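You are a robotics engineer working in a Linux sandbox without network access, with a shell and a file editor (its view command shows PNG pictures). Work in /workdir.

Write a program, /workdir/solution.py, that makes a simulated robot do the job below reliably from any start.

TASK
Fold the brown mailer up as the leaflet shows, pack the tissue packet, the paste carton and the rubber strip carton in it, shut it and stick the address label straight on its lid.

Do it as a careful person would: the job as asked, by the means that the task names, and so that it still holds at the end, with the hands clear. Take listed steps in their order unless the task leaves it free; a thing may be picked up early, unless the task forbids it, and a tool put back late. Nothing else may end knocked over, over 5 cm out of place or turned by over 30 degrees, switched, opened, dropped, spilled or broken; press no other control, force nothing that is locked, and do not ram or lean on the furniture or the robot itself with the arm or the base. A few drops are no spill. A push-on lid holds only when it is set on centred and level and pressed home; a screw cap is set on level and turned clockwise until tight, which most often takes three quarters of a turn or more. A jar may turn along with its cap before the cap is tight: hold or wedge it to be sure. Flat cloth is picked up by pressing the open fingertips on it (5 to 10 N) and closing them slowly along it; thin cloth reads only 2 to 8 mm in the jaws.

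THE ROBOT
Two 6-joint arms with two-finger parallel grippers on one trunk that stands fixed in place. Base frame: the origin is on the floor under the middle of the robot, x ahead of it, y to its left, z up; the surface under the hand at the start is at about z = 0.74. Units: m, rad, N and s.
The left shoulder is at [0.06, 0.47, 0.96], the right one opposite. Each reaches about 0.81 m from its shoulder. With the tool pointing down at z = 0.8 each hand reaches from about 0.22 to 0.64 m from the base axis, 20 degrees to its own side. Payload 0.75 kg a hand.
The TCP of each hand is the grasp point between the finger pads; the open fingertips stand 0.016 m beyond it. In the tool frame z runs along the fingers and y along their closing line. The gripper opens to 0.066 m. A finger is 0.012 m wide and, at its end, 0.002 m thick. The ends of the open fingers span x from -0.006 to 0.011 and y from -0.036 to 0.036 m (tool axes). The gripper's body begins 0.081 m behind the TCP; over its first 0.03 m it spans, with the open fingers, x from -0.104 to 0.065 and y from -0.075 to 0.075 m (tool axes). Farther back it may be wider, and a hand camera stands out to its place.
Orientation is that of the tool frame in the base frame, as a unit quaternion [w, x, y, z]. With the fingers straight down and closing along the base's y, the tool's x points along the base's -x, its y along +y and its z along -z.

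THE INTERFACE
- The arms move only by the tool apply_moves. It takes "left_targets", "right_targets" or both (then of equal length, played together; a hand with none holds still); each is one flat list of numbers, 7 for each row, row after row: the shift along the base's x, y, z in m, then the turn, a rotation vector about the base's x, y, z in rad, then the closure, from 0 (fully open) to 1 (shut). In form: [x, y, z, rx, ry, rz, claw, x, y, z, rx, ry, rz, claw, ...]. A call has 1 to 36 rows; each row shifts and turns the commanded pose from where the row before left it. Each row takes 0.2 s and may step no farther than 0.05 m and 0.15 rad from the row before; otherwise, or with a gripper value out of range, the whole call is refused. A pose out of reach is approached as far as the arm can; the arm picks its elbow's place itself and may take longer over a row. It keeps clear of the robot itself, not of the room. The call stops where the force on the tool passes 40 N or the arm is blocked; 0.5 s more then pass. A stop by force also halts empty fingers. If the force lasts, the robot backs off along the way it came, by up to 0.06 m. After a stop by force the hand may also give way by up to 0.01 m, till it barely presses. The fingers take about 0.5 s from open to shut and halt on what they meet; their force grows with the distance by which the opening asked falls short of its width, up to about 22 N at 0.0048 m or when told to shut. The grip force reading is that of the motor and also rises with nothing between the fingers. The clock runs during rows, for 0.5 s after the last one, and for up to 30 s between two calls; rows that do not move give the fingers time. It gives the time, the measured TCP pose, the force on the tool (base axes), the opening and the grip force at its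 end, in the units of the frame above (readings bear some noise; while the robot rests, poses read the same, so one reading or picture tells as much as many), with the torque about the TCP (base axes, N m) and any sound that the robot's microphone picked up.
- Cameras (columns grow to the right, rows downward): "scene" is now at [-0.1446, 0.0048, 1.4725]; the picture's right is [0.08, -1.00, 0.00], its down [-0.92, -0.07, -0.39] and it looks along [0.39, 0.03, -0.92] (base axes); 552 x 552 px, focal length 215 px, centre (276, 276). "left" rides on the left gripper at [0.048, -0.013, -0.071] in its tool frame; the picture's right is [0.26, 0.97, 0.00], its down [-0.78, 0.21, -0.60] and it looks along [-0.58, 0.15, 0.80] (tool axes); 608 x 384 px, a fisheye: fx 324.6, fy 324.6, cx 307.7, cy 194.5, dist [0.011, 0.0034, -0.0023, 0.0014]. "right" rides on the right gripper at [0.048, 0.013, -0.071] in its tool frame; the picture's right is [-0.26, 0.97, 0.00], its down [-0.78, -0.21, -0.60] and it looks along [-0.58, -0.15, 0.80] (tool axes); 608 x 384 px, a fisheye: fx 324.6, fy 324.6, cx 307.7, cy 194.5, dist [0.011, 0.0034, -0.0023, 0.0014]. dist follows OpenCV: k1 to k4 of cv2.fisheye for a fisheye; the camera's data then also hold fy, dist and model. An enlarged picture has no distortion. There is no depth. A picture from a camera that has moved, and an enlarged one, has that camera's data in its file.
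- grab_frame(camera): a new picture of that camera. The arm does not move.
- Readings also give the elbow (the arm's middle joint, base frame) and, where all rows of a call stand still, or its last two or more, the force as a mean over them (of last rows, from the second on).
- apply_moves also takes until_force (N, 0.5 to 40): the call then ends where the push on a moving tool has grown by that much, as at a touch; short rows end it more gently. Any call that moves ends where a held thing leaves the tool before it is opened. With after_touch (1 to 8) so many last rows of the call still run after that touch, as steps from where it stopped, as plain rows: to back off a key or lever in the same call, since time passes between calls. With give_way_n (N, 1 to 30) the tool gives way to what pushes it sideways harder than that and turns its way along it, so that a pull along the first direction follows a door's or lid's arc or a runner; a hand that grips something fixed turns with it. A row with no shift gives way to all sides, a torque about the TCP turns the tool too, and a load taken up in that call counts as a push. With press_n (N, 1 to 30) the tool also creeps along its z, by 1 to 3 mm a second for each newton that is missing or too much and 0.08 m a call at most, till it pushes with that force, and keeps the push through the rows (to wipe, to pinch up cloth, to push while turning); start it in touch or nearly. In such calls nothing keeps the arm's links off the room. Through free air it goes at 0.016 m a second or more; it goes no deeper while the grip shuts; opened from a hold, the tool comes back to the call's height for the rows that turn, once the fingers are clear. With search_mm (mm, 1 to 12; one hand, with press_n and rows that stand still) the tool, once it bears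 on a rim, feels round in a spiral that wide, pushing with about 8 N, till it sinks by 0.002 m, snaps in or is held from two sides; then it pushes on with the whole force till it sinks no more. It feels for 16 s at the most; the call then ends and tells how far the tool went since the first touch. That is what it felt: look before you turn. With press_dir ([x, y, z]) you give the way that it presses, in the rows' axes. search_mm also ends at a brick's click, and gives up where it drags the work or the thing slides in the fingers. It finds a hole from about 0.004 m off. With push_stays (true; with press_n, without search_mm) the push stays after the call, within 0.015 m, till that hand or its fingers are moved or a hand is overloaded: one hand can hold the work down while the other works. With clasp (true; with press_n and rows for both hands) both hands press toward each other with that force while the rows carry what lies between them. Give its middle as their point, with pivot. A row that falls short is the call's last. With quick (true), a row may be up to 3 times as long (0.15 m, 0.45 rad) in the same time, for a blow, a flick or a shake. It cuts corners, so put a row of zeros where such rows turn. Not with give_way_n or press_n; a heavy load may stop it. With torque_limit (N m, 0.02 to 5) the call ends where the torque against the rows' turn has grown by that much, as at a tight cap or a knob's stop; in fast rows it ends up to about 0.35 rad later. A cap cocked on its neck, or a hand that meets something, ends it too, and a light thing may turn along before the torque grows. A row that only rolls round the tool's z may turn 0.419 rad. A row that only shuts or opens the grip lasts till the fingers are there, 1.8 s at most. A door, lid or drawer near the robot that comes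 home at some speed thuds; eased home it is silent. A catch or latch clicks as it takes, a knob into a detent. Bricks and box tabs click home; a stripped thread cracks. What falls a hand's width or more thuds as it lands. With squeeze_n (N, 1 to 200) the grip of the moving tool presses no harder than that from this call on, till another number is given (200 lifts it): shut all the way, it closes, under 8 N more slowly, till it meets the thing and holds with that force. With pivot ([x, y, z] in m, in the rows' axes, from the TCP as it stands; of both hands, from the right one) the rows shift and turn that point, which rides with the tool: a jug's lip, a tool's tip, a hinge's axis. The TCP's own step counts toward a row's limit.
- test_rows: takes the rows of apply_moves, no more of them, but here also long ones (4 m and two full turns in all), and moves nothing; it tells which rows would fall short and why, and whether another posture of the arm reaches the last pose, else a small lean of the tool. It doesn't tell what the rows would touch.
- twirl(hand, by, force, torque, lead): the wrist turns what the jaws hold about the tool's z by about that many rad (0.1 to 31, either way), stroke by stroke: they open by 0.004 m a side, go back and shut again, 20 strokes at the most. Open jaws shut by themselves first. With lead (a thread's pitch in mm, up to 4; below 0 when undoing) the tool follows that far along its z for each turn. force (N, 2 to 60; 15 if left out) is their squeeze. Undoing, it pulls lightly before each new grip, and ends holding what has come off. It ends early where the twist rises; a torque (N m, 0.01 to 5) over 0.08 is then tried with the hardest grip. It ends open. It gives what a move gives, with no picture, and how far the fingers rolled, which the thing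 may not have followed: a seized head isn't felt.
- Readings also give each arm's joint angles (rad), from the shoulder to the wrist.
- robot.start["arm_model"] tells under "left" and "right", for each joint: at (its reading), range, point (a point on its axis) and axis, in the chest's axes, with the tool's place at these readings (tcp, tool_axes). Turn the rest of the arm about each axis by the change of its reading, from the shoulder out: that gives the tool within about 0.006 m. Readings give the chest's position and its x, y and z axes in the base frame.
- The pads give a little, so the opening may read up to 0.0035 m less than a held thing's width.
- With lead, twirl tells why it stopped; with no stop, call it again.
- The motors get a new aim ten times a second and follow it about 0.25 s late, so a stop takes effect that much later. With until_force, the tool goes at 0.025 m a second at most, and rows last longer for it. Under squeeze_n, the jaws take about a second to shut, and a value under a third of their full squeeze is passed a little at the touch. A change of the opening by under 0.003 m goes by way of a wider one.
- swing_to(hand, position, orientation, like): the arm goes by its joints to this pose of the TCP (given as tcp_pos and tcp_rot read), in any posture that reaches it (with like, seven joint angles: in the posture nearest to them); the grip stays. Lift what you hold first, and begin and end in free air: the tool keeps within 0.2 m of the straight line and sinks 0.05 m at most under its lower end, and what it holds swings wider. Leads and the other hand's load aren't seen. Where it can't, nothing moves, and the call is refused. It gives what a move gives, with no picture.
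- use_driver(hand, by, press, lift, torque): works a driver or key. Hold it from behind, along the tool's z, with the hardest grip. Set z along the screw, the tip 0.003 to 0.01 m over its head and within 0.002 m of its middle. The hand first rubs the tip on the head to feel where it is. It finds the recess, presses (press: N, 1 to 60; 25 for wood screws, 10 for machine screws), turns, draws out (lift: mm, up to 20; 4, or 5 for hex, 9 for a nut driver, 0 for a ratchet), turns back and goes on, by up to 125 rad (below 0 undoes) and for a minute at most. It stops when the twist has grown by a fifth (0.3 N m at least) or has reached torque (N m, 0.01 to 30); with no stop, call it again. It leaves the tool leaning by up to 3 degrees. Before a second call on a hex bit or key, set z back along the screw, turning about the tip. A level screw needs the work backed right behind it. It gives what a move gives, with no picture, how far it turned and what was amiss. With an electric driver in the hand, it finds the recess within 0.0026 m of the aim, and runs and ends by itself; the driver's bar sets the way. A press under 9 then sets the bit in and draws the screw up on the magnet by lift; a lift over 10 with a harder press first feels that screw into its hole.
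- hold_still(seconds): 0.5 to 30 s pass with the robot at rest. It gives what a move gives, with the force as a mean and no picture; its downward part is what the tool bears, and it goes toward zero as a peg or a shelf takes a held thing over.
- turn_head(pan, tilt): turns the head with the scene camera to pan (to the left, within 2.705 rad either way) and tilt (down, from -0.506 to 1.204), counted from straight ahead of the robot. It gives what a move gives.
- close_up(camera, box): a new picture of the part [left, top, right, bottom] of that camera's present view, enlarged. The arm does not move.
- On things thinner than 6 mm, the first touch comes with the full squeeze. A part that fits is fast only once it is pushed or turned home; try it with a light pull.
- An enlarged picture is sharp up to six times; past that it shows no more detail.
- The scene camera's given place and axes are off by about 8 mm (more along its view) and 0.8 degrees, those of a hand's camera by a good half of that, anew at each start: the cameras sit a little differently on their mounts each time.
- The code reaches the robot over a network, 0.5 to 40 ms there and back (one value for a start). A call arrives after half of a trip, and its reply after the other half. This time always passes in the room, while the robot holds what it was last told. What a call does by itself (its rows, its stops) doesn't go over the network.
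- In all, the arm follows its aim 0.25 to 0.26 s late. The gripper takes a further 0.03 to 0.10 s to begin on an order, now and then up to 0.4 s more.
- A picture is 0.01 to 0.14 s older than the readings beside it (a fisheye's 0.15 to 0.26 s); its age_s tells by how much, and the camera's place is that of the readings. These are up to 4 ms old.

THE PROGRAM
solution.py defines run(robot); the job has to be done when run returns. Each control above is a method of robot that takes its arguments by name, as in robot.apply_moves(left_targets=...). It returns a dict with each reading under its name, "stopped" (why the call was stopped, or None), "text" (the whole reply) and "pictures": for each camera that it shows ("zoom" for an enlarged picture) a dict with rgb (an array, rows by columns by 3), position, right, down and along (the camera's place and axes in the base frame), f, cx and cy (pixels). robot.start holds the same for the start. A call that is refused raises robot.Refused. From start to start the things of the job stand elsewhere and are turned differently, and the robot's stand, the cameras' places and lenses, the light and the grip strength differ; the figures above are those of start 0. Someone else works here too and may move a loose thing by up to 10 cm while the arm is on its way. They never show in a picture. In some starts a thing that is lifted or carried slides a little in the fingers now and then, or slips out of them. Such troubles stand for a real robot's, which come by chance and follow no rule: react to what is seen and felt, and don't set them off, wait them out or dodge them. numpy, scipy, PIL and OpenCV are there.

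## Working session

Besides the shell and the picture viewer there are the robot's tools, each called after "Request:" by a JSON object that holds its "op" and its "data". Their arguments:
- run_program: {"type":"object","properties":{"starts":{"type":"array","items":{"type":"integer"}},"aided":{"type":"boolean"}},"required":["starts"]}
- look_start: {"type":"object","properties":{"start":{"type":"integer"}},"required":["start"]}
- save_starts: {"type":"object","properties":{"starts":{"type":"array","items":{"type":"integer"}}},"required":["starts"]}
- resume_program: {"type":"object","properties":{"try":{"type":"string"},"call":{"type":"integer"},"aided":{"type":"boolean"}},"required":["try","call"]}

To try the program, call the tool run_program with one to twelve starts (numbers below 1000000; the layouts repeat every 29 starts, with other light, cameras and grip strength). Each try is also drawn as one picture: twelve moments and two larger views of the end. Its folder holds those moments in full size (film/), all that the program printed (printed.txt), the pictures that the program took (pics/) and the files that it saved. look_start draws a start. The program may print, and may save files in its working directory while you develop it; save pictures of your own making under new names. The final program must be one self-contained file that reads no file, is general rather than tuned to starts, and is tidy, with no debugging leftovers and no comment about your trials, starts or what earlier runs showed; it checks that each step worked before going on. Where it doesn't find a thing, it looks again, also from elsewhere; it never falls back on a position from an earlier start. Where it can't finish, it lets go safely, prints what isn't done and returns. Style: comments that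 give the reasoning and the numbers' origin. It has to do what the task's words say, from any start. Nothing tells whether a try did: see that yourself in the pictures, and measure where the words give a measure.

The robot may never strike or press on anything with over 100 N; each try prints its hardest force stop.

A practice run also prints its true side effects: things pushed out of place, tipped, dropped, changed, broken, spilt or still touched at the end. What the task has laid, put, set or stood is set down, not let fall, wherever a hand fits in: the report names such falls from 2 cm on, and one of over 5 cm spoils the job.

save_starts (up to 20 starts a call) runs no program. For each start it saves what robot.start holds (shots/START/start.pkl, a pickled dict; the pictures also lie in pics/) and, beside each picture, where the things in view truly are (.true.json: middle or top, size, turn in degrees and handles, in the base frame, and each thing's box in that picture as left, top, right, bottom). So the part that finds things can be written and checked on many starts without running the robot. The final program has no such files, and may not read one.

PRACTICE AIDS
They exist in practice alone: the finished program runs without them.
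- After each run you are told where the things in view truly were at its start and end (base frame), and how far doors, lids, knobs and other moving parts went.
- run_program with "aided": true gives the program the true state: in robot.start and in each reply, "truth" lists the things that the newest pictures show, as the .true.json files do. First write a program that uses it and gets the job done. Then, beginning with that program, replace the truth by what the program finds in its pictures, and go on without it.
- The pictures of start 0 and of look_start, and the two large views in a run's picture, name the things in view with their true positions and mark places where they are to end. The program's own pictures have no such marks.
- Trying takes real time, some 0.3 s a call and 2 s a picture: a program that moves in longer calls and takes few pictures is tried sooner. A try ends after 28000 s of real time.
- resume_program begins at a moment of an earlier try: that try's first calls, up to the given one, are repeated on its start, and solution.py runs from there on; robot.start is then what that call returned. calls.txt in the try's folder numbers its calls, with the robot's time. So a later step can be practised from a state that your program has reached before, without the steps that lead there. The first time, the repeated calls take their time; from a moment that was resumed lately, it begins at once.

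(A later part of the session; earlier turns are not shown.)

```bash
cd /workdir && cat src/a_motion.py
```

```text
import numpy as np
import cv2
from scipy.ndimage import map_coordinates
from scipy.optimize import least_squares
from scipy.spatial.transform import Rotation

MM = 1e-3
rad = np.radians
EX, EY, EZ = np.eye(3)


class Failed(Exception):
    """A step that could not be done; the text says which."""


def Rx(a):
    c, s = np.cos(a), np.sin(a)
    return np.array([[1, 0, 0], [0, c, -s], [0, s, c]])


def Ry(a):
    c, s = np.cos(a), np.sin(a)
    return np.array([[c, 0, s], [0, 1, 0], [-s, 0, c]])


def Rz(a):
    c, s = np.cos(a), np.sin(a)
    return np.array([[c, -s, 0], [s, c, 0], [0, 0, 1]])


def rotvec(R):
    return Rotation.from_matrix(R).as_rotvec()


def turn(v):
    return cv2.Rodrigues(np.asarray(v, float))[0]


def unit(v):
    v = np.asarray(v, float)
    return v / np.linalg.norm(v)


def wrap(a):
    return (a + np.pi) % (2 * np.pi) - np.pi


def aim(z, y):
    """Tool axes with the fingers along z, closing along y as nearly as can be."""
    z = unit(z)
    y = unit(np.asarray(y, float) - z * np.dot(y, z))
    return np.column_stack([np.cross(y, z), y, z])


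def point(z, top):
    """Tool axes with the fingers along z and the bulky camera bracket (-x) toward `top`."""
    return aim(z, np.cross(top, z))


# ---------------------------------------------------------------- the arms

DOWN = np.diag([-1.0, 1.0, -1.0])
# Link lengths, from robot.start["arm_model"].
UPPER, UPPER_LEAN, FORE, HAND = np.hypot(0.06, 0.3), np.arctan2(0.06, 0.3), 0.2997, 0.1997
WRIST_TO_TOOL = np.array([[0, 0, 1.0], [0, 1, 0], [-1, 0, 0]])
JOINT_LOW = np.array([-3.0, -1.75, 0.30, -2.9, -1.76, -2.9])
JOINT_HIGH = np.array([3.0, 1.16, 3.0, 2.9, 2.12, 2.9])
OPENING = 0.066
# Middle of the shut fingers' end, in tool axes. All hand paths are paths of this point.
TIP = np.array([3.5, 0, 16]) * MM
# From slow sweeps: how far each joint's aim leads it per N m of torque read, the middle of the
# torque readings between which it sticks, and the lead that its friction takes (rad). At the
# shoulder that is 20 mm of dead way in height each time it reverses.
GIVE = np.array([7.5, 8.0, 3.9, 20, 12, 20]) * 1e-3
MID_TORQUE = np.array([0, 0.75, 0.15, 0, 0, 0])
WIND_UP = np.array([3.0, 20, 6.5, 2, 4.2, 1.5]) * 1e-3
ROW_TIME = 0.2


def shoulder(side):
    return np.array([0.06, 0.47 * side, 0.96])


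def forward(side, q):
    """TCP, tool axes, and the axis and a point of each joint."""
    S = shoulder(side)
    R1 = Rz(q[0])
    E = S + R1 @ Ry(q[1]) @ [0.06, 0, 0.3]
    R3 = R1 @ Ry(q[1] + q[2] - np.pi / 2)
    W = E + R3[:, 0] * FORE
    R4 = R3 @ Rx(q[3])
    R5 = R4 @ Ry(q[4])
    R6 = R5 @ Rx(q[5])
    axes = np.array([EZ, R1[:, 1], R1[:, 1], R3[:, 0], R4[:, 1], R5[:, 0]])
    return W + R6[:, 0] * HAND, R6 @ WRIST_TO_TOOL, axes, np.array([S, S, E, W, W, W])


def inverse(side, tcp, R, near=None):
    """Joint angles for a TCP pose, on the wrist's branch nearest to `near`; None out of reach."""
    w = tcp - R[:, 2] * HAND - shoulder(side)
    d = np.linalg.norm(w)
    if not 0.05 < d < UPPER + FORE:
        return None
    q1 = np.arctan2(w[1], w[0])
    q2 = (np.arctan2(np.hypot(w[0], w[1]), w[2]) - UPPER_LEAN
          - np.arccos((UPPER**2 + d * d - FORE**2) / (2 * UPPER * d)))
    q3 = np.pi + UPPER_LEAN - np.arccos((UPPER**2 + FORE**2 - d * d) / (2 * UPPER * FORE))
    M = (Rz(q1) @ Ry(q2 + q3 - np.pi / 2)).T @ R @ WRIST_TO_TOOL.T
    q4, q5, q6 = np.arctan2(M[1, 0], -M[2, 0]), np.arccos(np.clip(M[0, 0], -1, 1)), np.arctan2(M[0, 1], M[0, 2])
    q = np.array([q1, q2, q3, q4, q5, q6])
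    if near is None:
        return q
    flipped = np.array([q1, q2, q3, q4 + np.pi, -q5, q6 + np.pi])
    return min((near + wrap(q - near), near + wrap(flipped - near)), key=lambda v: abs(v - near).sum())


def sag(side, q):
    """Lead that the arm's own weight takes at each joint (masses and rates fitted to readings)."""
    _, R, axes, at = forward(side, q)
    masses = ((0.8, 0.3 * at[1] + 0.7 * at[2], 2), (0.73, 0.45 * at[2] + 0.55 * at[3], 4),
              (0.75, at[3] + R @ [-0.019, 0, 0.095], 6))
    load = sum(m * 9.81 * np.cross(axes, p - at)[:, 2] * (np.arange(6) < n) for m, p, n in masses)
    return load * np.array([0, 3.6, 2.5, 10, 5, 0]) * 1e-3


class Arm:
    """One arm: its readings, their calibration, and the pose it was last sent to."""

    def __init__(self, name, reply):
        self.name, self.side = name, 1 if name == "left" else -1
        self.offset = np.zeros(6)      # true joint angles less the read ones
        self.sense = np.zeros(6)       # way each joint last turned, -1 to 1
        self.mount = None              # the camera's true place and axes in the tool frame
        self.read(reply)
        self.gap = min(self.width, OPENING)
        # Per joint: a constant part of its aim's lead and its wind-up, learnt from each free move.
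        self.lead = np.column_stack([np.zeros(6), WIND_UP])
        self.doubt = np.array([np.diag([0.003, 0.2 * w]) ** 2 for w in WIND_UP])
        self.learnt_at = self.q.copy()
        self.find_aim()
        self.let_be()

    def read(self, reply):
        get = lambda key: np.array(reply[f"{self.name}_{key}"], float)
        q = get("joint angles")[[0, 1, 3, 4, 5, 6]] * ([-1, 1, 1, -1, 1, -1] if self.side > 0 else 1)
        # The TCP is read finer than the joints, so it refines the three large joints.
        tcp, _, axes, points = forward(self.side, q)
        q[:3] += np.linalg.lstsq(np.cross(axes[:3], tcp - points[:3]).T, get("tcp_pos") - tcp, rcond=0.1)[0]
        self.q, self.width = q, float(get("width"))
        force = get("mean force" if f"{self.name}_mean force" in reply else "wrist_force")
        # The force reading stands for the large joints' torques, the moment for the wrist's.
        self.torque = np.r_[np.cross(axes[:3], points[3] - points[:3]) @ force, axes[3:] @ get("moment")]
        self.force = force

    def pose(self):
        """Where the fingertip truly is, and the tool's axes."""
        tcp, R = forward(self.side, self.q + self.offset)[:2]
        return tcp + R @ TIP, R

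    def let_be(self):
        """Take the present pose as the goal, which ends any push."""
        self.goal, self.goal_axes = self.pose()
        self.goal_q, self.loaded_q, self.push = self.q.copy(), self.q.copy(), np.zeros(3)

    def joints(self, tip, R, near=None):
        """Readings that put the fingertip at this pose; None if the arm can't take them."""
        q = inverse(self.side, tip - R @ TIP, R, None if near is None else near + self.offset)
        if q is None:
            return None
        q = q - self.offset
        return q if np.all(q > JOINT_LOW) and np.all(q < JOINT_HIGH) else None

    def error(self):
        """From the fingertip to its goal; against a thing this is the push, about 1 N a mm."""
        return self.goal - self.pose()[0]

    def yields(self, q):
        """How far each joint gives way for each newton at the fingertip."""
        tcp, R, axes, points = forward(self.side, q)
        return GIVE[:, None] * np.cross(axes, tcp + R @ TIP - points)

    def felt(self):
        """The fingertip's push, from how far the joints trail their goals; good to about 2 N."""
        trust = np.array([1, 0.5, 1, 1, 1, 0.3])
        return np.linalg.lstsq(self.yields(self.q) * trust[:, None], (self.loaded_q - self.q) * trust, rcond=None)[0]

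    def find_aim(self):
        """The pose that the motors aim at, from the torques: at the start, and after a stop."""
        self.aim = forward(self.side, self.q + sag(self.side, self.q) + self.lead[:, 0]
                           - (self.torque - MID_TORQUE) * GIVE)[:2]
        self.doubt[:, 0, 0] += 0.002**2

    def learn(self):
        """Kalman step on the leads, from how far a free move ended off its goal."""
        travel = abs(self.q - self.learnt_at).sum()
        self.learnt_at = self.q.copy()
        for j in range(6):
            P = self.doubt[j] + np.diag([0.001 + 0.003 * min(travel, 1), 0.02 * WIND_UP[j]]) ** 2
            h = np.array([1, self.sense[j]])
            gain = P @ h / (h @ P @ h + 0.0007**2)
            self.lead[j] += gain * np.clip(self.goal_q[j] - self.q[j], -0.02, 0.02)
            self.lead[j, 1] = np.clip(self.lead[j, 1], 0.3 * WIND_UP[j], 2 * WIND_UP[j])
            self.doubt[j] = P - np.outer(gain, h @ P)

    def rows(self, path):
        """Rows for apply_moves that take the true fingertip along (tip, axes, gap, push) steps.

        Each joint is aimed past its goal by the lead that weight, friction and the push take.
        """
        tcp, R = self.aim
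        rows = []
        for tip, axes, gap, push in path:
            q = self.joints(tip, axes, self.goal_q)
            if q is None:
                raise Failed(f"the {self.name} hand can't reach {np.round(tip, 3)}")
            loaded = q + self.yields(q) @ push
            self.sense = np.clip(self.sense + (loaded - self.loaded_q) / 0.001, -1, 1)
            tcp2, R2 = forward(self.side, loaded + sag(self.side, q) + self.lead[:, 0] + self.sense * self.lead[:, 1])[:2]
            # A row's limits are 0.05 m and 0.15 rad; what is over goes into the next row.
            shift, spin = tcp2 - tcp, rotvec(R2 @ R.T)
            shift = np.round(shift * min(1, 0.049 / max(np.linalg.norm(shift), 1e-9)), 4)
            spin = np.round(spin * min(1, 0.148 / max(np.linalg.norm(spin), 1e-9)), 3)
            tcp, R = tcp + shift, turn(spin) @ R
            rows += [*shift, *spin, float(np.clip(1 - gap / OPENING, 0, 1))]
            self.goal, self.goal_axes, self.goal_q, self.gap = np.array(tip), axes, q, gap
            self.loaded_q, self.push = loaded, push
        self.aim = tcp, R
        return [float(v) for v in rows]


class Path(list):
    """Steps of one row each, built on from an arm's goal."""

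    def __init__(self, arm):
        super().__init__()
        self.arm, self.end = arm, (arm.goal, arm.goal_axes, arm.gap, arm.push)

    def to(self, tip=None, axes=None, gap=None, push=None, speed=0.12, steps=None):
        p0, R0, g0, f0 = self.end
        f1 = f0 if push is None else np.zeros(3) + push
        p1 = p0 if tip is None else np.asarray(tip, float)
        spin = np.zeros(3) if axes is None else rotvec(axes @ R0.T)
        g1 = g0 if gap is None else gap
        n = steps or int(max(1, np.ceil(np.linalg.norm(p1 - p0) / (speed * ROW_TIME)),
                             np.ceil(np.linalg.norm(spin) / min(0.11, speed)), np.ceil(abs(g1 - g0) / 0.02),
                             np.ceil(np.linalg.norm(f1 - f0) / 3)))
        for k in np.arange(1, n + 1) / n:
            self.append((p0 + (p1 - p0) * k, turn(spin * k) @ R0, g0 + (g1 - g0) * k, f0 + (f1 - f0) * k))
        self.end = self[-1]
        return self

    def by(self, shift, **how):
        return self.to(self.end[0] + shift, **how)

    def wait(self, steps):
        self.extend([self.end] * steps)
        return self


class Rig:
    """The robot's calls, with both arms kept up to date."""

    def __init__(self, robot):
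        self.robot = robot
        self.left, self.right = Arm("left", robot.start), Arm("right", robot.start)
        self.arms = (self.left, self.right)
        self.stopped = None

    def take(self, reply):
        for arm in self.arms:
            arm.read(reply)
        self.stopped = reply["stopped"]

    def play(self, *paths, free=False, **options):
        """Run paths side by side; `free` if they end in free air. False if the robot stopped."""
        n = max(len(p) for p in paths)
        for path in paths:
            path.wait(n - len(path))
        # 33 rows and three still ones, which let the arm come to rest and give a mean force.
        for k in range(0, n, 33):
            targets = {}
            for path in paths:
                rows = path.arm.rows(path[k:k + 33])
                targets[path.arm.name + "_targets"] = rows + [0, 0, 0, 0, 0, 0, rows[-1]] * 3
            self.take(self.robot.apply_moves(**targets, **options))
            if self.stopped:
                for path in paths:
                    path.arm.find_aim()
                    path.arm.let_be()
                return False
        for path in paths if free else ():
            path.arm.learn()
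        return True

    def settle(self, *arms, within=1.0 * MM):
        """In free air, take out what is left between the fingertips and their goals."""
        for _ in range(4):
            off = [arm for arm in arms if np.linalg.norm(arm.error()) > within]
            if not off:
                break
            for arm in off:
                # A joint within an encoder's step (1.5 mrad) of its goal is left as it is.
                miss = arm.goal_q - arm.q
                arm.sense = np.where(abs(miss) > 0.0008, np.sign(miss), 0.7 * arm.sense)
            self.play(*[Path(arm).wait(1) for arm in off], free=True)

    def go(self, *paths, **how):
        """Run paths that end in free air, and settle there."""
        done = self.play(*paths, free=True)
        if done:
            self.settle(*[p.arm for p in paths], **how)
        return done

    def picture(self, camera, box=None):
        if box is None:
            return View(self.robot.grab_frame(camera=camera)["pictures"][camera])
        return View(self.robot.close_up(camera=camera, box=[int(v) for v in box])["pictures"]["zoom"])
```

```bash
cd /workdir && cat src/b_vision.py src/c_calib.py
```

```text
# ---------------------------------------------------------------- pictures

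class View:
    """A picture with its camera's place and axes (columns: right, down, along)."""

    def __init__(self, data):
        self.rgb = np.asarray(data["rgb"])
        self.place = np.array(data["position"], float)
        self.axes = Rotation.from_matrix(np.array([data["right"], data["down"], data["along"]]).T).as_matrix()
        self.f = np.array([data["f"], data.get("fy", data["f"])])
        self.centre = np.array([data["cx"], data["cy"]]) - 0.5
        self.dist = data.get("dist")
        self.size = np.array(self.rgb.shape[1::-1])
        self.smooth = cv2.GaussianBlur(self.rgb.astype(np.float32), (0, 0), 0.7)

    def project(self, points, nudge=None):
        """Pixels of points; `nudge` shifts and turns the camera first."""
        place, axes = self.place, self.axes
        if nudge is not None:
            place, axes = place + nudge[:3], turn(nudge[3:6]) @ axes
        P = (points - place) @ axes
        if self.dist is None:
            scale = 1 / np.maximum(P[..., 2], 1e-3)
        else:
            r = np.maximum(np.hypot(P[..., 0], P[..., 1]), 1e-9)
            angle = np.arctan2(r, P[..., 2])
            scale = angle * np.polyval([*self.dist[::-1], 1], angle**2) / r
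        return P[..., :2] * scale[..., None] * self.f + self.centre

    def shift(self, nudge):
        self.place, self.axes = self.place + nudge[:3], turn(nudge[3:6]) @ self.axes

    def holds(self, pixels):
        return np.all((pixels > 1) & (pixels < self.size - 2), axis=-1)

    def colours(self, pixels):
        at = [pixels[..., 1], pixels[..., 0]]
        return np.stack([map_coordinates(self.smooth[..., c], at, order=1, mode="nearest") for c in range(3)], -1)

    def find_edges(self, points, along, inner, reach, strength):
        """Seek each model edge point up to `reach` pixels across its edge.

        `inner` holds points on the thing's side of the edge. strength(far in, in, out, far out)
        rates a place by the colours beside it. Gives: found, pixel, outward normal.
        """
        at = self.project(points)
        tangent = self.project(points + along * 1e-4) - at
        normal = tangent[:, ::-1] * [1, -1] / np.maximum(np.linalg.norm(tangent, axis=1), 1e-9)[:, None]
        normal *= np.sign(np.sum((at - self.project(inner)) * normal, axis=1))[:, None]
        s = np.arange(-reach - 2.5, reach + 2.6, 0.5)
        line = at[:, None] + normal[:, None] * s[:, None]
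        c = self.colours(line)
        score = strength(c[:, :-10], c[:, 4:-6], c[:, 6:-4], c[:, 10:]) * self.holds(line[:, 5:-5])
        k = np.clip(score.argmax(1), 1, score.shape[1] - 2)
        a, b, d = (score[np.arange(len(k)), k + j] for j in (-1, 0, 1))
        peak = s[5:-5][k] + 0.5 * np.clip(0.5 * (a - d) / np.minimum(a - 2 * b + d, -1e-6), -1, 1)
        return b > 6, at + normal * peak[:, None], normal


def redness(c):
    """About 0.12 on card and on the wooden table, -0.15 on the green mat, under any of the lights."""
    return (c[..., 0] - c[..., 1]) / (c[..., 0] + c[..., 1] + 30)


def card_on_mat(far_in, inside, outside, far_out):
    return (inside[..., 0] - outside[..., 0]) * (redness(far_in) > 0.04) * (redness(far_out) < -0.04)


def dark_on_light(far_in, inside, outside, far_out):
    return (outside.max(-1) - inside.max(-1)) * (far_in.max(-1) < 0.6 * far_out.max(-1)) * (far_out.max(-1) > 90)


def robust_fit(residuals, spread, scale, start=None, pull=None):
    """Gauss-Newton with outliers damped beyond `scale` and a prior of this spread about `pull`.

    Gives the unknowns, the residuals, and the information matrix of the data alone.
    """
    spread = np.asarray(spread, float)
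    x = np.zeros(len(spread)) if start is None else np.array(start, float)
    pull = np.zeros(len(spread)) if pull is None else pull
    for _ in range(4):
        r = residuals(x)
        J = np.column_stack([(residuals(x + d) - r) / 1e-6 for d in np.eye(len(x)) * 1e-6])
        JW = J.T / (1 + (r / scale) ** 2)
        x = x - np.linalg.solve(JW @ J + np.diag(spread**-2), JW @ r + (x - pull) / spread**2)
    return x, residuals(x), JW @ J


def fit_camera(view, points, along, inner, strength, reaches, spread):
    """Move the view's camera until the model's edges lie on the picture's.

    Gives the number of edge points that agree within a pixel, and the information matrix.
    """
    moved = np.zeros(6)
    for reach in reaches:
        found, at, normal = view.find_edges(points, along, inner, reach, strength)
        if found.sum() < 12:
            return 0, None
        across = lambda x: np.sum((view.project(points[found], x) - at[found]) * normal[found], axis=1)
        x, r, information = robust_fit(across, spread, max(0.7, reach / 4), pull=-moved)
        view.shift(x)
        moved += x
    return int(np.sum(abs(r) < 1)), information


# ---------------------------------------------------------------- the flat blank

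MAT_Z = 0.749
CARD = 2.6     # mm
# Left half of the blank's outline in mm from the floor panel's middle, measured in rectified
# pictures, in pieces that run with the card on their right. The last two are the slot's sides.
OUTLINE = [
    [(-102.9, 90), (-102, 108), (-87.3, 133.1), (-54.2, 133.1)],
    [(-48.8, 128), (-48.8, 151)],
    [(-44.8, 153), (-41.8, 213.7), (-10, 213.7)],
    [(10, 213.7), (41.8, 213.7), (44.8, 153)],
    [(48.8, 151), (48.8, 128)],
    [(54.2, 133.1), (87.3, 133.1), (102, 108), (102.9, 90)],
    [(110, 92), (115.5, 103), (122, 110.9), (131, 119.3), (147.2, 130.7), (173.2, 130.7), (190.3, 82)],
    [(197, 77.4), (226, 77.4)],
    [(-11, 84.3), (11, 84.3)],
    [(11, 88.9), (-11, 88.9)]]


class Frame:
    """A frame that lies on the mat; its own coordinates are in mm, z up from the mat."""

    def __init__(self, x, y, yaw=0.0):
        self.origin, self.yaw, self.axes = np.array([x, y, MAT_Z]), yaw, Rz(yaw)

    def __call__(self, *xyz):
        local = np.asarray(xyz[0] if len(xyz) == 1 else xyz, float)
        return self.origin + local @ self.axes.T * MM

    def local(self, points):
        return (points - self.origin) @ self.axes / MM


def outline_edges(frame):
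    """Points every 3 mm on the flat blank's upper edge, their tangents, and points just inside."""
    rows = []
    for piece in OUTLINE:
        for a, b in zip(np.array(piece), np.array(piece[1:])):
            length, t = np.linalg.norm(b - a), unit(b - a)
            for s in np.linspace(2.5, length - 2.5, max(1, int((length - 4) / 3))):
                p = a + t * s
                rows.append([[*p, CARD], [*(p + t), CARD], [p[0] + t[1], p[1] - t[0], CARD]])
    rows = frame(np.concatenate([rows, np.array(rows) * [1, -1, 1]]))
    return rows[:, 0], (rows[:, 1] - rows[:, 0]) / MM, rows[:, 2]


def outline_match(view, frame, margin, nudges):
    """For each nudge of the camera, how much card lies inside the outline and mat outside it."""
    points, _, inner = (v[::3] for v in outline_edges(frame))
    red = redness(view.smooth)
    kind = (red > 0.04) * 1.0 - (red < -0.04)
    scores = []
    for nudge in nudges:
        total = 0
        for sign in (1, -1):
            at = view.project(points + (inner - points) * margin * sign, nudge)
            at = at[view.holds(at)].round().astype(int)
            total += sign * kind[at[:, 1], at[:, 0]].sum()
        scores.append(total)
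    return np.array(scores)


def finger_edges(gap):
    """Points on the outlines of both fingers as their camera sees them, in tool axes.

    The tip's corners and the edges' slopes were triangulated from pictures at several openings.
    """
    rows = []
    for s in (1, -1):
        y = gap / 2
        for start, way, lengths in (((8.4 * MM, y, 16 * MM), (-1, 0, 0), np.linspace(1.5, 8.3, 8)),
                                    ((-1.4 * MM, y, 16 * MM), (-0.356, 0.098, -1), np.linspace(2, 35, 16)),
                                    ((8.4 * MM, y + 2 * MM, 16 * MM), (0.203, 0.429, -1), np.linspace(2, 30, 16))):
            for length in lengths * MM:
                rows.append(np.array([start + np.array(way) * length, unit(way), (2 * MM, y + 4 * MM, -5 * MM)]) * [1, s, 1])
    return tuple(np.array(rows).transpose(1, 0, 2))


# ---------------------------------------------------------------- calibration

def nominal_mount(side):
    """The hand camera's given place and axes in the tool frame."""
    axes = [[0.2562 * side, 0.9666, 0], [-0.776, 0.2054 * side, -0.5964], [-0.5765, 0.1531 * side, 0.8027]]
    return np.array([48.2, -12.75 * side, -71.4]) * MM, Rotation.from_matrix(np.array(axes).T).as_matrix()


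def camera_pose(arm, q):
    tcp, R = forward(arm.side, q)[:2]
    return tcp + R @ arm.mount[0], R @ arm.mount[1]


class Cell(Rig):
    """The robot with its cameras and joints calibrated against the blank."""

    def __init__(self, robot):
        super().__init__(robot)
        self.head = None       # the scene camera's calibrated place and axes
        self.head_view = None
        self.blank = None      # where the blank lay at first
        self.box = None        # where the mailer's floor is now

    def hand_view(self, arm, box=None):
        view = self.picture(arm.name)
        view.place, view.axes = camera_pose(arm, arm.q + arm.offset)
        return view

    def scene_view(self, points):
        """An enlarged picture from the head that takes in these points."""
        at = self.head_view.project(np.asarray(points))
        half = np.clip(np.ptp(at, axis=0).max() / 2 + 2, 46, 275)     # 46: sixfold, the sharpest
        middle = np.clip((at.min(0) + at.max(0)) / 2, half, self.head_view.size - half)
        view = self.picture("scene", [*(middle - half), *(middle + half)])
        if self.head is not None:
            view.place, view.axes = self.head
        return view

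    def aside(self, *arms):
        """Hands up and out to their own sides, where they hide nothing from the head."""
        paths = []
        for arm in arms or self.arms:
            path = Path(arm)
            path.by(EZ * max(0.0, 0.9 - arm.goal[2]))
            paths.append(path.to([0.27, 0.43 * arm.side, 0.97], Rx(rad(-15 * arm.side)) @ DOWN, speed=0.16))
        self.play(*paths, free=True)

    def find_blank(self):
        """The blank's place as the uncalibrated head camera has it."""
        self.take(self.robot.turn_head(pan=0.0, tilt=0.95))
        self.head_view = self.picture("scene")
        frame = Frame(0.33, 0)
        for reach_x, reach_y, step, margin in ((0.2, 0.25, 0.008, 8), (0.012, 0.012, 0.002, 3)):
            view = self.scene_view([frame(-110 - reach_x / MM, 220 + reach_y / MM, 0),
                                    frame(255 + reach_x / MM, -220 - reach_y / MM, 0),
                                    frame(-110 - reach_x / MM, -220 - reach_y / MM, 0)])
            shifts = np.array([[x, y, 0, 0, 0, 0] for x in np.arange(-reach_x, reach_x, step)
                               for y in np.arange(-reach_y, reach_y, step)])
            best = shifts[outline_match(view, frame, margin, shifts).argmax()]
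            frame = Frame(*(frame.origin - best[:3])[:2])
        place, axes = view.place, view.axes
        agree, _ = fit_camera(view, *outline_edges(frame), card_on_mat, (16, 10, 6, 3, 2),
                              [0.03, 0.03, 0.008, 0.015, 0.015, 0.2])
        if agree < 90:
            raise Failed("the flat mailer wasn't found")
        # Carry the fitted blank back into the frame of the camera's given pose.
        back = axes @ view.axes.T
        origin = place + back @ (frame.origin - view.place)
        self.blank = Frame(origin[0], origin[1], np.arctan2(back[1, 0], back[0, 0]))

    def calibrate_mount(self, arm):
        """Find the hand camera's place on the hand from the outline of its open fingers."""
        view = self.picture(arm.name)
        view.place, view.axes = nominal_mount(arm.side)
        agree, _ = fit_camera(view, *finger_edges(arm.width), dark_on_light, (45, 35, 25, 15, 8, 4, 3),
                              [0.015] * 3 + [0.012] * 3)
        if agree >= 55:
            arm.mount = view.place, view.axes
        return agree >= 55

    def sight_blank(self, arm, first):
        """Joint readings, the hand camera's pose as the blank's outline gives it, and its certainty."""
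        view = self.hand_view(arm)
        if first:
            # The wrist's roll may be read 6 degrees off: search before fitting.
            tcp, R = forward(arm.side, arm.q + arm.offset)[:2]
            nudges = np.array([[*(tcp + turn(R[:, 2] * a) @ (view.place - tcp) - view.place + [x, y, 0]), *(R[:, 2] * a)]
                               for a in np.arange(-0.16, 0.17, 0.04) for x in np.arange(-0.035, 0.036, 0.007)
                               for y in np.arange(-0.035, 0.036, 0.007)])
            view.shift(nudges[outline_match(view, self.blank, 6, nudges).argmax()])
        agree, information = fit_camera(view, *outline_edges(self.blank), card_on_mat, (24, 16, 10, 6, 3, 3),
                                        [0.03] * 3 + [0.1] * 3)
        return (arm.q.copy(), view.place, view.axes, information) if agree >= 70 else None

    def solve_offsets(self, sights):
        """Joint offsets of both arms and the blank's true place that best explain the sights."""
        blank, terms = self.blank, []
        for k, arm in enumerate(self.arms):
            for q, place, axes, information in sights[arm.name]:
                # The picture's own doubt (0.4 px), and some 1.5 to 3 mrad of play in each joint.
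                _, _, ax, at = forward(arm.side, q)
                J = np.r_[np.cross(ax, place - at).T, ax.T] * [0.001, 0.001, 0.001, 0.003, 0.003, 0.003]
                doubt = 0.16 * np.linalg.inv(information + np.eye(6)) + J @ J.T
                terms.append((k, arm, q, place, axes, np.linalg.cholesky(np.linalg.inv(doubt)).T))

        def misfit(x):
            out = []
            for k, arm, q, place, axes, weight in terms:
                p, R = camera_pose(arm, q + x[6 * k:6 * k + 6])
                seen = blank.origin + [x[12], x[13], 0] + Rz(x[14]) @ (place - blank.origin)
                out.append(weight @ np.r_[seen - p, rotvec(Rz(x[14]) @ axes @ R.T)])
            return np.concatenate(out)

        x, r, _ = robust_fit(misfit, [0.01, 0.02, 0.02, 0.04, 0.04, 0.08] * 2 + [0.015, 0.015, 0.02], 3)
        return x, r

    def calibrate(self):
        """Look at the blank from working postures, and learn the arms' and cameras' errors from it."""
        self.aside()
        self.find_blank()
        sights = {arm.name: [] for arm in self.arms}
        # Tip (x, y, z in mm, y to the hand's own side), lean outward, lean forward, roll (degrees).
        postures = [(10, 130, 130, 25, 0, 0), (30, 115, 80, 30, 10, 30), (20, 110, 70, 45, 0, -30),
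                    (10, 120, 60, 30, -20, 70), (40, 110, 60, 35, 15, -75), (110, 110, 70, 35, -20, 0),
                    (-10, 125, 60, 15, 10, 10), (80, 120, 80, 50, -10, 45)]
        for x, y, z, out, ahead, roll in postures:
            paths = []
            for arm in self.arms:
                tip = self.blank(x, y * arm.side, z)
                for more in range(0, 40, 5):
                    axes = Rx(rad(-(out + more) * arm.side)) @ Ry(rad(ahead)) @ Rz(rad(roll * arm.side)) @ DOWN
                    q = arm.joints(tip, axes)
                    if q is not None and q[2] > 0.55:
                        paths.append(Path(arm).to(tip, axes, OPENING, speed=0.15))
                        break
            self.play(*paths, free=True)
            for arm in self.arms:
                if arm.mount is None and not self.calibrate_mount(arm):
                    continue
                sight = self.sight_blank(arm, first=not sights[arm.name])
                if sight:
                    sights[arm.name].append(sight)
            if any(sights.values()):
                found, misfit = self.solve_offsets(sights)
                for k, arm in enumerate(self.arms):
                    arm.offset = found[6 * k:6 * k + 6]
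                    arm.let_be()
        if min(len(s) for s in sights.values()) < 4:
            raise Failed("the hand cameras couldn't be calibrated on the mailer")
        self.sights, self.misfit = sights, misfit
        self.blank = self.box = Frame(*(self.blank.origin[:2] + found[12:14]), self.blank.yaw + found[14])
        self.aside()
        self.calibrate_head()

    def calibrate_head(self):
        view = self.scene_view(self.blank([[-110, 220, 0], [-110, -220, 0], [255, 0, 0]]))
        shifts = np.array([[x, y, 0, 0, 0, 0] for x in np.arange(-0.04, 0.04, 0.003) for y in np.arange(-0.04, 0.04, 0.003)])
        view.shift(shifts[outline_match(view, self.blank, 4, shifts).argmax()])
        agree, _ = fit_camera(view, *outline_edges(self.blank), card_on_mat, (16, 10, 6, 3, 2), [0.04] * 3 + [0.06] * 3)
        if agree < 90:
            raise Failed("the head camera couldn't be calibrated on the mailer")
        self.head = self.head_view.place, self.head_view.axes = view.place, view.axes
```

```bash
cd /workdir && cat dev/harness.py dev/geo.py dev/chk.py
```

```text
"""Dev only: call counting, checkpoints for resume_program, truth printing."""
import pickle, glob, os, time
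from PIL import Image
np.set_printoptions(precision=1, suppress=True, linewidth=200)
class Counted:
    def __init__(s, robot, n=0):
        s._r=robot; s.n=n; s.start=robot.start; s.Refused=robot.Refused; s.truth={}; s.t=0; s.note(robot.start)
    def note(s,r):
        for t in r.get('truth',[]) or []: s.truth[t['name']]=dict(t,n=s.n)
        s.t=r.get('t',s.t)
    def __getattr__(s,k):
        f=getattr(s._r,k)
        def g(**kw):
            r=f(**kw); s.n+=1; s.note(r)
            if r.get('stopped'): print('   STOP call',s.n,r['stopped'][:110])
            if k=='apply_moves' and ('short' in r['text'] or 'reach' in r['text']): print('   TEXT',s.n,[l for l in r['text'].split('\n') if 'short' in l or 'reach' in l][0][:300])
            return r
        return g
def ckpt(c,name):
    c.take(c.robot.hold_still(seconds=0.5))
    rb=c.robot; c.robot=None
    pickle.dump((rb.n,{k:(v if not isinstance(v,(Arm,tuple)) or k=='head' else None) for k,v in c.__dict__.items() if k not in('left','right','arms')},c.left.__dict__,c.right.__dict__),open(f'ck_{name}.pkl','wb')) if False else None
    import io
    class P(pickle.Pickler):
        def reducer_override(s,o):
            if isinstance(o,type) and globals().get(o.__name__) is o and o.__module__==Arm.__module__: return eval,("__import__('builtins')._G[%r]"%o.__name__,)
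            return NotImplemented
    with open(f'ck_{name}.pkl','wb') as f: P(f).dump((rb.n,c))
    c.robot=rb; print(f'CKPT {name} call {rb.n} t={rb.t}')
def restore(robot,run,name,cls=None):
    import builtins; builtins._G=globals()
    n,c=pickle.load(open(glob.glob(f'/workdir/runs/{run}*/ck_{name}.pkl')[0],'rb'))
    if cls: c.__class__=cls
    c.robot=Counted(robot,n); c.take(robot.start)
    for a in c.arms:
        if not hasattr(a,'push'): a.push=np.zeros(3); a.loaded_q=a.goal_q.copy()
    return c
SHORT={'front wall':'F','back wall':'B','lid':'Lid','tuck flap':'Tk','left front ear':'lfe','right front ear':'rfe','left back ear':'lbe','right back ear':'rbe','left outer wall':'lo','left wall top':'lt','left inner wall':'li','right outer wall':'ro','right wall top':'rt','right inner wall':'ri','left lid wing':'lw','right lid wing':'rw'}
def state(c):
    T=c.robot.truth; out=[]
    for k,v in SHORT.items():
        t=T.get('brown mailer '+k)
        if t and t['n']>=c.robot.n-1 and abs(t['now'])>0.5: out.append(f"{v}={t['now']:.0f}")
    m=T.get('brown mailer')
    if m: out.append('box%s yaw%.0f tilt%s'%(c.blank.local(np.array(m['centre'])).round(0),m['yaw']+90,m['tilt']))
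    return ' '.join(out)
def show(c,tag,hands=(),save=True):
    v=c.scene_view(c.box([[-110,160,0],[-110,-160,0],[130,0,150]])); k=len(glob.glob('s_*.png'))
    Image.fromarray(v.rgb).save(f's_{k:02d}_{tag}.png')
    print(tag,'|',state(c),'|',' '.join('%s tip%s err%s w%.1f'%(a.name[0],c.box.local(a.pose()[0]),a.error()/MM,a.width/MM) for a in c.arms if a.goal[2]<0.96))
    for a in hands: Image.fromarray(c.picture(a.name).rgb).save(f's_{k:02d}_{tag}_{a.name[0]}.png')
    return v
def sync_truth(c):
    c.picture('scene'); m=c.robot.truth['brown mailer']; c.box=Frame(*(np.array(m['centre'][:2])+c.truth_off),rad(m['yaw']+90))
def lean(a,out,ahead=0,roll=0):
    return Rx(rad(-out*a.side))@Ry(rad(ahead))@Rz(rad(roll*a.side))@DOWN
def ang(c,k):
    return c.robot.truth['brown mailer '+{v:n for n,v in SHORT.items()}[k]]['now']
def Fest(a): return a.felt()
"""Dev only: clearance checker. Everything in the box frame, mm."""
from scipy.spatial import ConvexHull
def _box(x,y,z): return np.array([[a,b,c] for a in x for b in y for c in z],float)
def hand_parts(side,gap):
    P={}
    sec=[(16,-1.6,8.4,0,2),(-30,-18,17.7,4.5,21),(-38,-21,19.5,5.3,23.6),(-47,-27,26,6.2,25.5),(-55,-27,26,7,26),(-75,-20,17,7,26)]
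    for s in(1,-1): P['f+' if s>0 else 'f-']=np.array([[x,s*(y+gap/2),z] for z,x0,x1,y0,y1 in sec for x in(x0,x1) for y in(y0,y1)])
    P['rail']=_box((-20,17),(-75,75),(-74,-97)); P['plate']=_box((-36,29),(-60,60),(-94,-97))
    P['motor']=_box((-38,10),(-21,21),(-86,-132)); P['wrist']=_box((-22,22),(-33,33),(-132,-225))
    P['d405']=np.array([[x,y,z] for x,z in((-105,-96),(-115,-118),(-73,-137),(-62,-115),(-38,-115),(-38,-133)) for y in(-21,21)],float)
    P['eye']=np.array([[x,y-13*side,z] for x,z in((54,-72),(63,-83),(52,-94),(17,-90),(17,-84),(42,-81)) for y in(-11,11)],float)
    return P
def _pts(V,step=5):
    H=ConvexHull(V); out=[V]
    for t in H.simplices:
        for i,j in((0,1),(1,2),(2,0)):
            a,b=V[t[i]],V[t[j]]; out.append(np.linspace(a,b,int(np.linalg.norm(b-a)/step)+2))
    return np.concatenate(out),H.equations
_HC={}
def hand_at(side,tip,R,gap):
    k=(side,round(gap))
    if k not in _HC: _HC[k]={n:_pts(V) for n,V in hand_parts(side,k[1]).items()}
    o=np.asarray(tip)-R@(TIP/MM); out={}
    for n,(p,E) in _HC[k].items():
        N=E[:,:3]@R.T; out[n]=(p@R.T+o,np.c_[N,E[:,3]-N@o])
    return out
def _panels():
    P={'floor':(None,None,[(-47.5,-93),(47.5,-93),(47.5,93),(-47.5,93)]),
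       'F':('floor',((-47.5,0),(0,1)),[(-47.5,-90),(-47.5,90),(-104.6,90),(-104.6,-90)]),
       'B':('floor',((47.5,0),(0,-1)),[(47.5,-90),(47.5,90),(105.6,90),(105.6,-90)]),
       'Lid':('B',((105.6,0),(0,-1)),[(105.6,-82),(105.6,82),(197,82),(197,-82)]),
       'Tk':('Lid',((197,0),(0,-1)),[(197,-77.4),(197,77.4),(228,77.4),(243,70),(250,55),(250,-55),(243,-70),(228,-77.4)])}
    for n,s in(('l',1),('r',-1)):
        m=lambda pts,k=1:[(x*k,y*s) for x,y in pts]; h=lambda y:((0,y*s),(s,0))
        ear=[(50.5,90),(54.2,133.1),(87.3,133.1),(102,108),(102.9,90)]
        P[n+'fe']=('F',h(90),m(ear,-1)); P[n+'be']=('B',h(90),m(ear))
        P[n+'w']=('Lid',h(82),m([(108,82),(110,92),(115.5,103),(122,110.9),(131,119.3),(147.2,130.7),(173.2,130.7),(190.3,82)]))
        P[n+'o']=('floor',h(93),m([(-48.8,93),(48.8,93),(48.8,151),(-48.8,151)]))
        P[n+'t']=(n+'o',h(151),m([(-47,151),(47,151),(47,158),(-47,158)]))
        P[n+'i']=(n+'t',h(158),m([(-44.8,158),(44.8,158),(41.8,213.7),(-41.8,213.7)]))
    return P
PAN=_panels()
def panel_pose(n,A):
    par,h,_=PAN[n]
    if par is None: return np.eye(3),np.zeros(3)
    R0,t0=panel_pose(par,A); p=np.r_[h[0],1.3]; Rh=turn(np.r_[h[1],0]*rad(A.get(n,0)))
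    return R0@Rh,t0+R0@(p-Rh@p)
_PC={n:_pts(np.array([[x,y,z] for x,y in v[2] for z in(0,2.6)]),3) for n,v in PAN.items()}
def box_at(A):
    out={}
    for n,(p,E) in _PC.items():
        R,t=panel_pose(n,A); N=E[:,:3]@R.T; out[n]=(p@R.T+t,np.c_[N,E[:,3]-N@t])
    return out
def room(bx=340,shift=(0,0)):
    s=np.r_[shift,0]
    return {'mat':_pts(_box((-400,400),(-600,600),(-50,0)),999),'feeder':_pts(_box((82,180),(-368,-272),(0,78))-s),'label':_pts(_box((49,95),(-358,-282),(73,76))-s),
            'platform':_pts(_box((-500,168-bx),(-600,600),(105,145)),10)}
def gap_between(a,b):
    return min((a[0]@b[1][:,:3].T+b[1][:,3]).max(1).min(),(b[0]@a[1][:,:3].T+a[1][:,3]).max(1).min())
def near(A,B,lim=6,skip=()):
    out=[]
    for n,a in A.items():
        for m,b in B.items():
            if (n,m) in skip or np.any(a[0].min(0)-b[0].max(0)>lim) or np.any(b[0].min(0)-a[0].max(0)>lim): continue
            d=gap_between(a,b)
            if d<lim: out.append((round(d),n,m))
    return ' '.join('%s/%s:%d'%(n,m,d) for d,n,m in sorted(out))
import sys,glob
exec(''.join(open(f).read() for f in sorted(glob.glob('/workdir/src/*.py')))+open('/workdir/dev/harness.py').read()+open('/workdir/dev/geo.py').read())
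class A_: 
    def __init__(s,side): s.side=side
aL,aR=A_(1),A_(-1)
def reach(side,tip,ax,bx,by):
    q=inverse(side,np.array([bx,by,749])*MM+np.asarray(tip)*MM-ax@TIP,ax)
    return None if q is None else q.round(2)
```

```bash
cd /workdir && ls runs runs/015_start13 runs/015_start13/film | head -80; cat dev/e1.py dev/e2.py dev/e3.py; cat shots/13/pics/*scene.true.json | head -c 5000
```

```text
runs:
003_start0
004_start2
005_start13
005_start21
006_start13
007_start13
008_start13
009_start13
010_start13
011_start13
012_start13
013_start13
014_start13
015_start13
016_start13
017_start13
018_start13
019_start13
020_start13
021_start13

runs/015_start13:
calls.txt
ck_ear.pkl
film
film.png
pics
printed.txt
s_00_push.png
s_01_top.png
s_01_top_r.png
s_03_rel.png
s_04_rel10.png
solution.py

runs/015_start13/film:
00_40s.png
01_47s.png
02_52s.png
03_59s.png
04_65s.png
05_72s.png
06_84s.png
07_90s.png
08_96s.png
09_102s.png
10_115s.png
11_116s.png
def run(robot):
    c=Cell(Counted(robot)); t0=time.time()
    c.calibrate()
    print('time',time.time()-t0,[ (a.offset*1e3,(a.mount[0]-nominal_mount(a.side)[0])*1e3,len(c.sights[a.name])) for a in c.arms],c.blank.origin*1e3,np.degrees(c.blank.yaw),'misfit',c.misfit.reshape(-1,6).std(0))
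    c.truth_off=c.blank.origin[:2]-c.robot.truth['brown mailer']['centre'][:2]; print(c.truth_off*1e3)
    ckpt(c,'cal')
    R=c.right; L=c.left
    for a in c.arms:
        for x,y,out,roll in((0,40,30,0),(100,60,40,60),(0,180,45,90)):
            ax=Rx(rad(-out*a.side))@Rz(rad(-roll*a.side))@DOWN
            c.play(Path(a).to(c.box(x,y*a.side,40),ax,0).to(c.box(x,y*a.side,12),speed=0.04),free=True); e0=a.error()/MM; n=c.robot.n
            c.settle(a); print(a.name,e0,a.error()/MM,c.robot.n-n)
            c.play(Path(a).by([0,0,-0.014],speed=0.02)); print('   touch',c.box.local(a.pose()[0]),a.error()/MM,a.force)
            c.play(Path(a).by([0,0,0.04]),free=True); print('   up',a.error()/MM,a.lead.T*1e3)
        c.aside(a)
    for k,(roll,gap) in enumerate(((0,0),(-90,0),(0,0.066))):
        p=np.array([0.3,0.1,0.97]); d=unit(c.head[0]-p); z=unit(np.cross(d,[1,0,0])); z*=np.sign(z[1]); z=unit(z+np.cross(d,z)*0.0)
        ax=aim(z,np.cross(d,z))@Rz(rad(roll))
        if k==0: c.play(Path(R).to([0.3,0.0,0.95],aim([0.0,1,-1],[-1,0,0]),gap))
        try: c.play(Path(R).to(p,ax,gap))
        except Failed as e: print(e,R.joints(p,ax),inverse(-1,p,ax)); R.let_be(); continue
        v=c.scene_view([p+[0,0.02,0],p-[0,0.25,0]]); Image.fromarray(v.rgb).save(f's_{k}.png')
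        pickle.dump((v.__dict__,R.pose()),open(f'g{k}.pkl','wb'))
def run(robot):
    c=restore(robot,'008','cal'); L,R=c.left,c.right; B=c.box
    def test(tip,ax,g):
        tcp,R0=L.aim; t=tip-ax@TIP
        r=c.robot.test_rows(left_targets=[*map(float,t-tcp),*map(float,rotvec(ax@R0.T)),1-g/0.066])
        return r['text']
    ax=point([0,-0.1,-1],[0,-1,0])
    c.go(Path(L).to(B(-30,40,60),ax,0.04))
    print(test(np.array([0.24,0.02,0.76]),ax,0.04)); print(test(np.array([0.30,0.02,0.76]),ax,0.04))
    for name,a in(('railx',ax),('eye',DOWN)):
        c.go(Path(L).to(B(-20,40,60),a))
        for z in(0.752,0.78,0.81,0.84):
            out=''
            for x in(0.27,0.26,0.25,0.24,0.23,0.22,0.21,0.2):
                out+='x' if 'short' in test(np.array([x,0.02,z]),a,0.04).replace('none','NONE').split('NONE')[0] else '.'
            print(name,z,out)
    c.go(Path(L).to(B(60,120,70),point([-1,-0.6,-0.45],EZ),0.066))
    v=c.hand_view(L); Image.fromarray(v.rgb).save('s_0.png'); pickle.dump(v.__dict__,open('v.pkl','wb'))
def run(robot):
    c=restore(robot,'008','cal'); L,R=c.left,c.right
    p=np.array([0.42,-0.02,0.93]); k=0
    base=[aim([0.15,0.55,-0.8],[1,0,0]),aim([0.2,1,-0.1],[1,0,0])]
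    for b in base:
        for roll in (-90,-45,0,45,90,135):
            ax=b@Rz(rad(roll))
            try: c.play(Path(R).to(p,ax,0 if k!=99 else 0.066),free=True)
            except Failed as e: print(roll,e); R.find_aim(); R.let_be(); continue
            for gap in (0,0.066):
                c.play(Path(R).to(gap=gap).wait(2))
                t,A=R.pose(); m=t-A[:,2]*0.1
                v=c.scene_view([m+0.14*np.array(s) for s in((0,1,0),(0,-1,0))])
                pickle.dump((v.rgb,v.place,v.axes,v.f,v.centre,t-A@TIP,A,R.width),open(f'g{k:02d}_{int(gap>0)}.pkl','wb'))
                if gap==0: Image.fromarray(v.rgb).save(f's_{k:02d}.png')
            k+=1
{"time_s": 0.0, "things": [{"name": "brown mailer", "centre": [0.341, -0.026, 0.75], "size": [0.186, 0.095, 0.003], "yaw": -90.0, "tilt": 0, "foot_top_z": [0.749, 0.752], "box": [278, 309, 325, 335]}, {"name": "tissue packet", "centre": [0.413, 0.273, 0.757], "size": [0.12, 0.03, 0.016], "yaw": 120.0, "tilt": 0, "foot_top_z": [0.749, 0.765], "box": [222, 292, 250, 307]}, {"name": "brown mailer inside", "top": [0.345, -0.026, 0.752], "size": [0.142, 0.068], "yaw": -90.0}, {"name": "paste carton", "centre": [0.302, 0.379, 0.758], "size": [0.084, 0.026, 0.018], "yaw": -155.0, "tilt": 0, "foot_top_z": [0.749, 0.767], "box": [200, 308, 208, 328]}, {"name": "rubber strip carton", "centre": [0.531, 0.151, 0.757], "size": [0.052, 0.04, 0.016], "yaw": -98.0, "tilt": 0, "foot_top_z": [0.749, 0.765], "box": [261, 277, 273, 287]}, {"name": "address label", "centre": [0.411, -0.346, 0.824], "size": [0.076, 0.045, 0.0], "yaw": -90.0, "tilt": 0, "foot_top_z": [0.824, 0.825], "box": [375, 299, 397, 311]}, {"name": "brown mailer right outer wall", "centre": [0.34, -0.148, 0.75], "moves": "turns", "axis": [-1.0, 0.01, 0.0], "pivot":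 [0.34, -0.119, 0.75], "now": 0.0, "shut_open": [90.0, 0.0], "box": [325, 314, 340, 337]}, {"name": "brown mailer right back ear", "centre": [0.415, -0.137, 0.75], "handles": [[0.411, -0.152, 0.75]], "moves": "turns", "axis": [-1.0, 0.01, 0.0], "pivot": [0.417, -0.116, 0.75], "now": 0.0, "shut_open": [90.0, 0.0], "box": [324, 303, 334, 315]}, {"name": "brown mailer right wall top", "centre": [0.339, -0.181, 0.75], "moves": "turns", "axis": [-1.0, 0.01, 0.0], "pivot": [0.339, -0.177, 0.75], "now": -0.0, "shut_open": [90.0, 0.0], "box": [339, 316, 342, 336]}, {"name": "brown mailer right front ear", "centre": [0.265, -0.136, 0.75], "handles": [[0.268, -0.151, 0.75]], "moves": "turns", "axis": [-1.0, 0.01, 0.0], "pivot": [0.263, -0.115, 0.75], "now": -0.0, "shut_open": [90.0, 0.0], "box": [324, 335, 336, 348]}, {"name": "brown mailer back wall", "centre": [0.417, -0.026, 0.75], "moves": "turns", "axis": [-0.01, -1.0, 0.0], "pivot": [0.388, -0.026, 0.75], "now": -0.0, "shut_open": [90.0, 0.0], "box": [282, 299, 324, 314]}, {"name": "brown mailer front wall", "centre": [0.264, -0.025, 0.75], "moves": "turns", "axis": [0.01, 1.0, 0.0], "pivot": [0.293, -0.026, 0.75], "now": 0.0, "shut_open": [90.0, 0.0], "box": [277, 329, 325, 349]}, {"name": "packing board", "centre": [0.413, -0.026, 0.744], "size": [0.86, 0.36, 0.009], "yaw": -90.0, "tilt": 0, "foot_top_z": [0.74, 0.749], "box": [193, 270, 421, 362]}, {"name": "brown mailer right inner wall", "centre": [0.339, -0.212, 0.75], "handles": [[0.339, -0.233, 0.75]], "moves": "turns", "axis": [-1.0, 0.01, 0.0], "pivot": [0.339, -0.184, 0.75], "now": -0.0, "shut_open": [90.0, 0.0], "box": [340, 316, 357, 337]}, {"name": "brown mailer left inner wall", "centre": [0.342, 0.16, 0.75], "handles": [[0.342, 0.181, 0.75]], "moves": "turns",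 "axis": [1.0, -0.01, 0.0], "pivot": [0.342, 0.132, 0.75], "now": -0.0, "shut_open": [90.0, 0.0], "box": [249, 307, 266, 326]}, {"name": "brown mailer left wall top", "centre": [0.342, 0.129, 0.75], "moves": "turns", "axis": [1.0, -0.01, 0.0], "pivot": [0.342, 0.125, 0.75], "now": -0.0, "shut_open": [90.0, 0.0], "box": [262, 308, 267, 327]}]}
```

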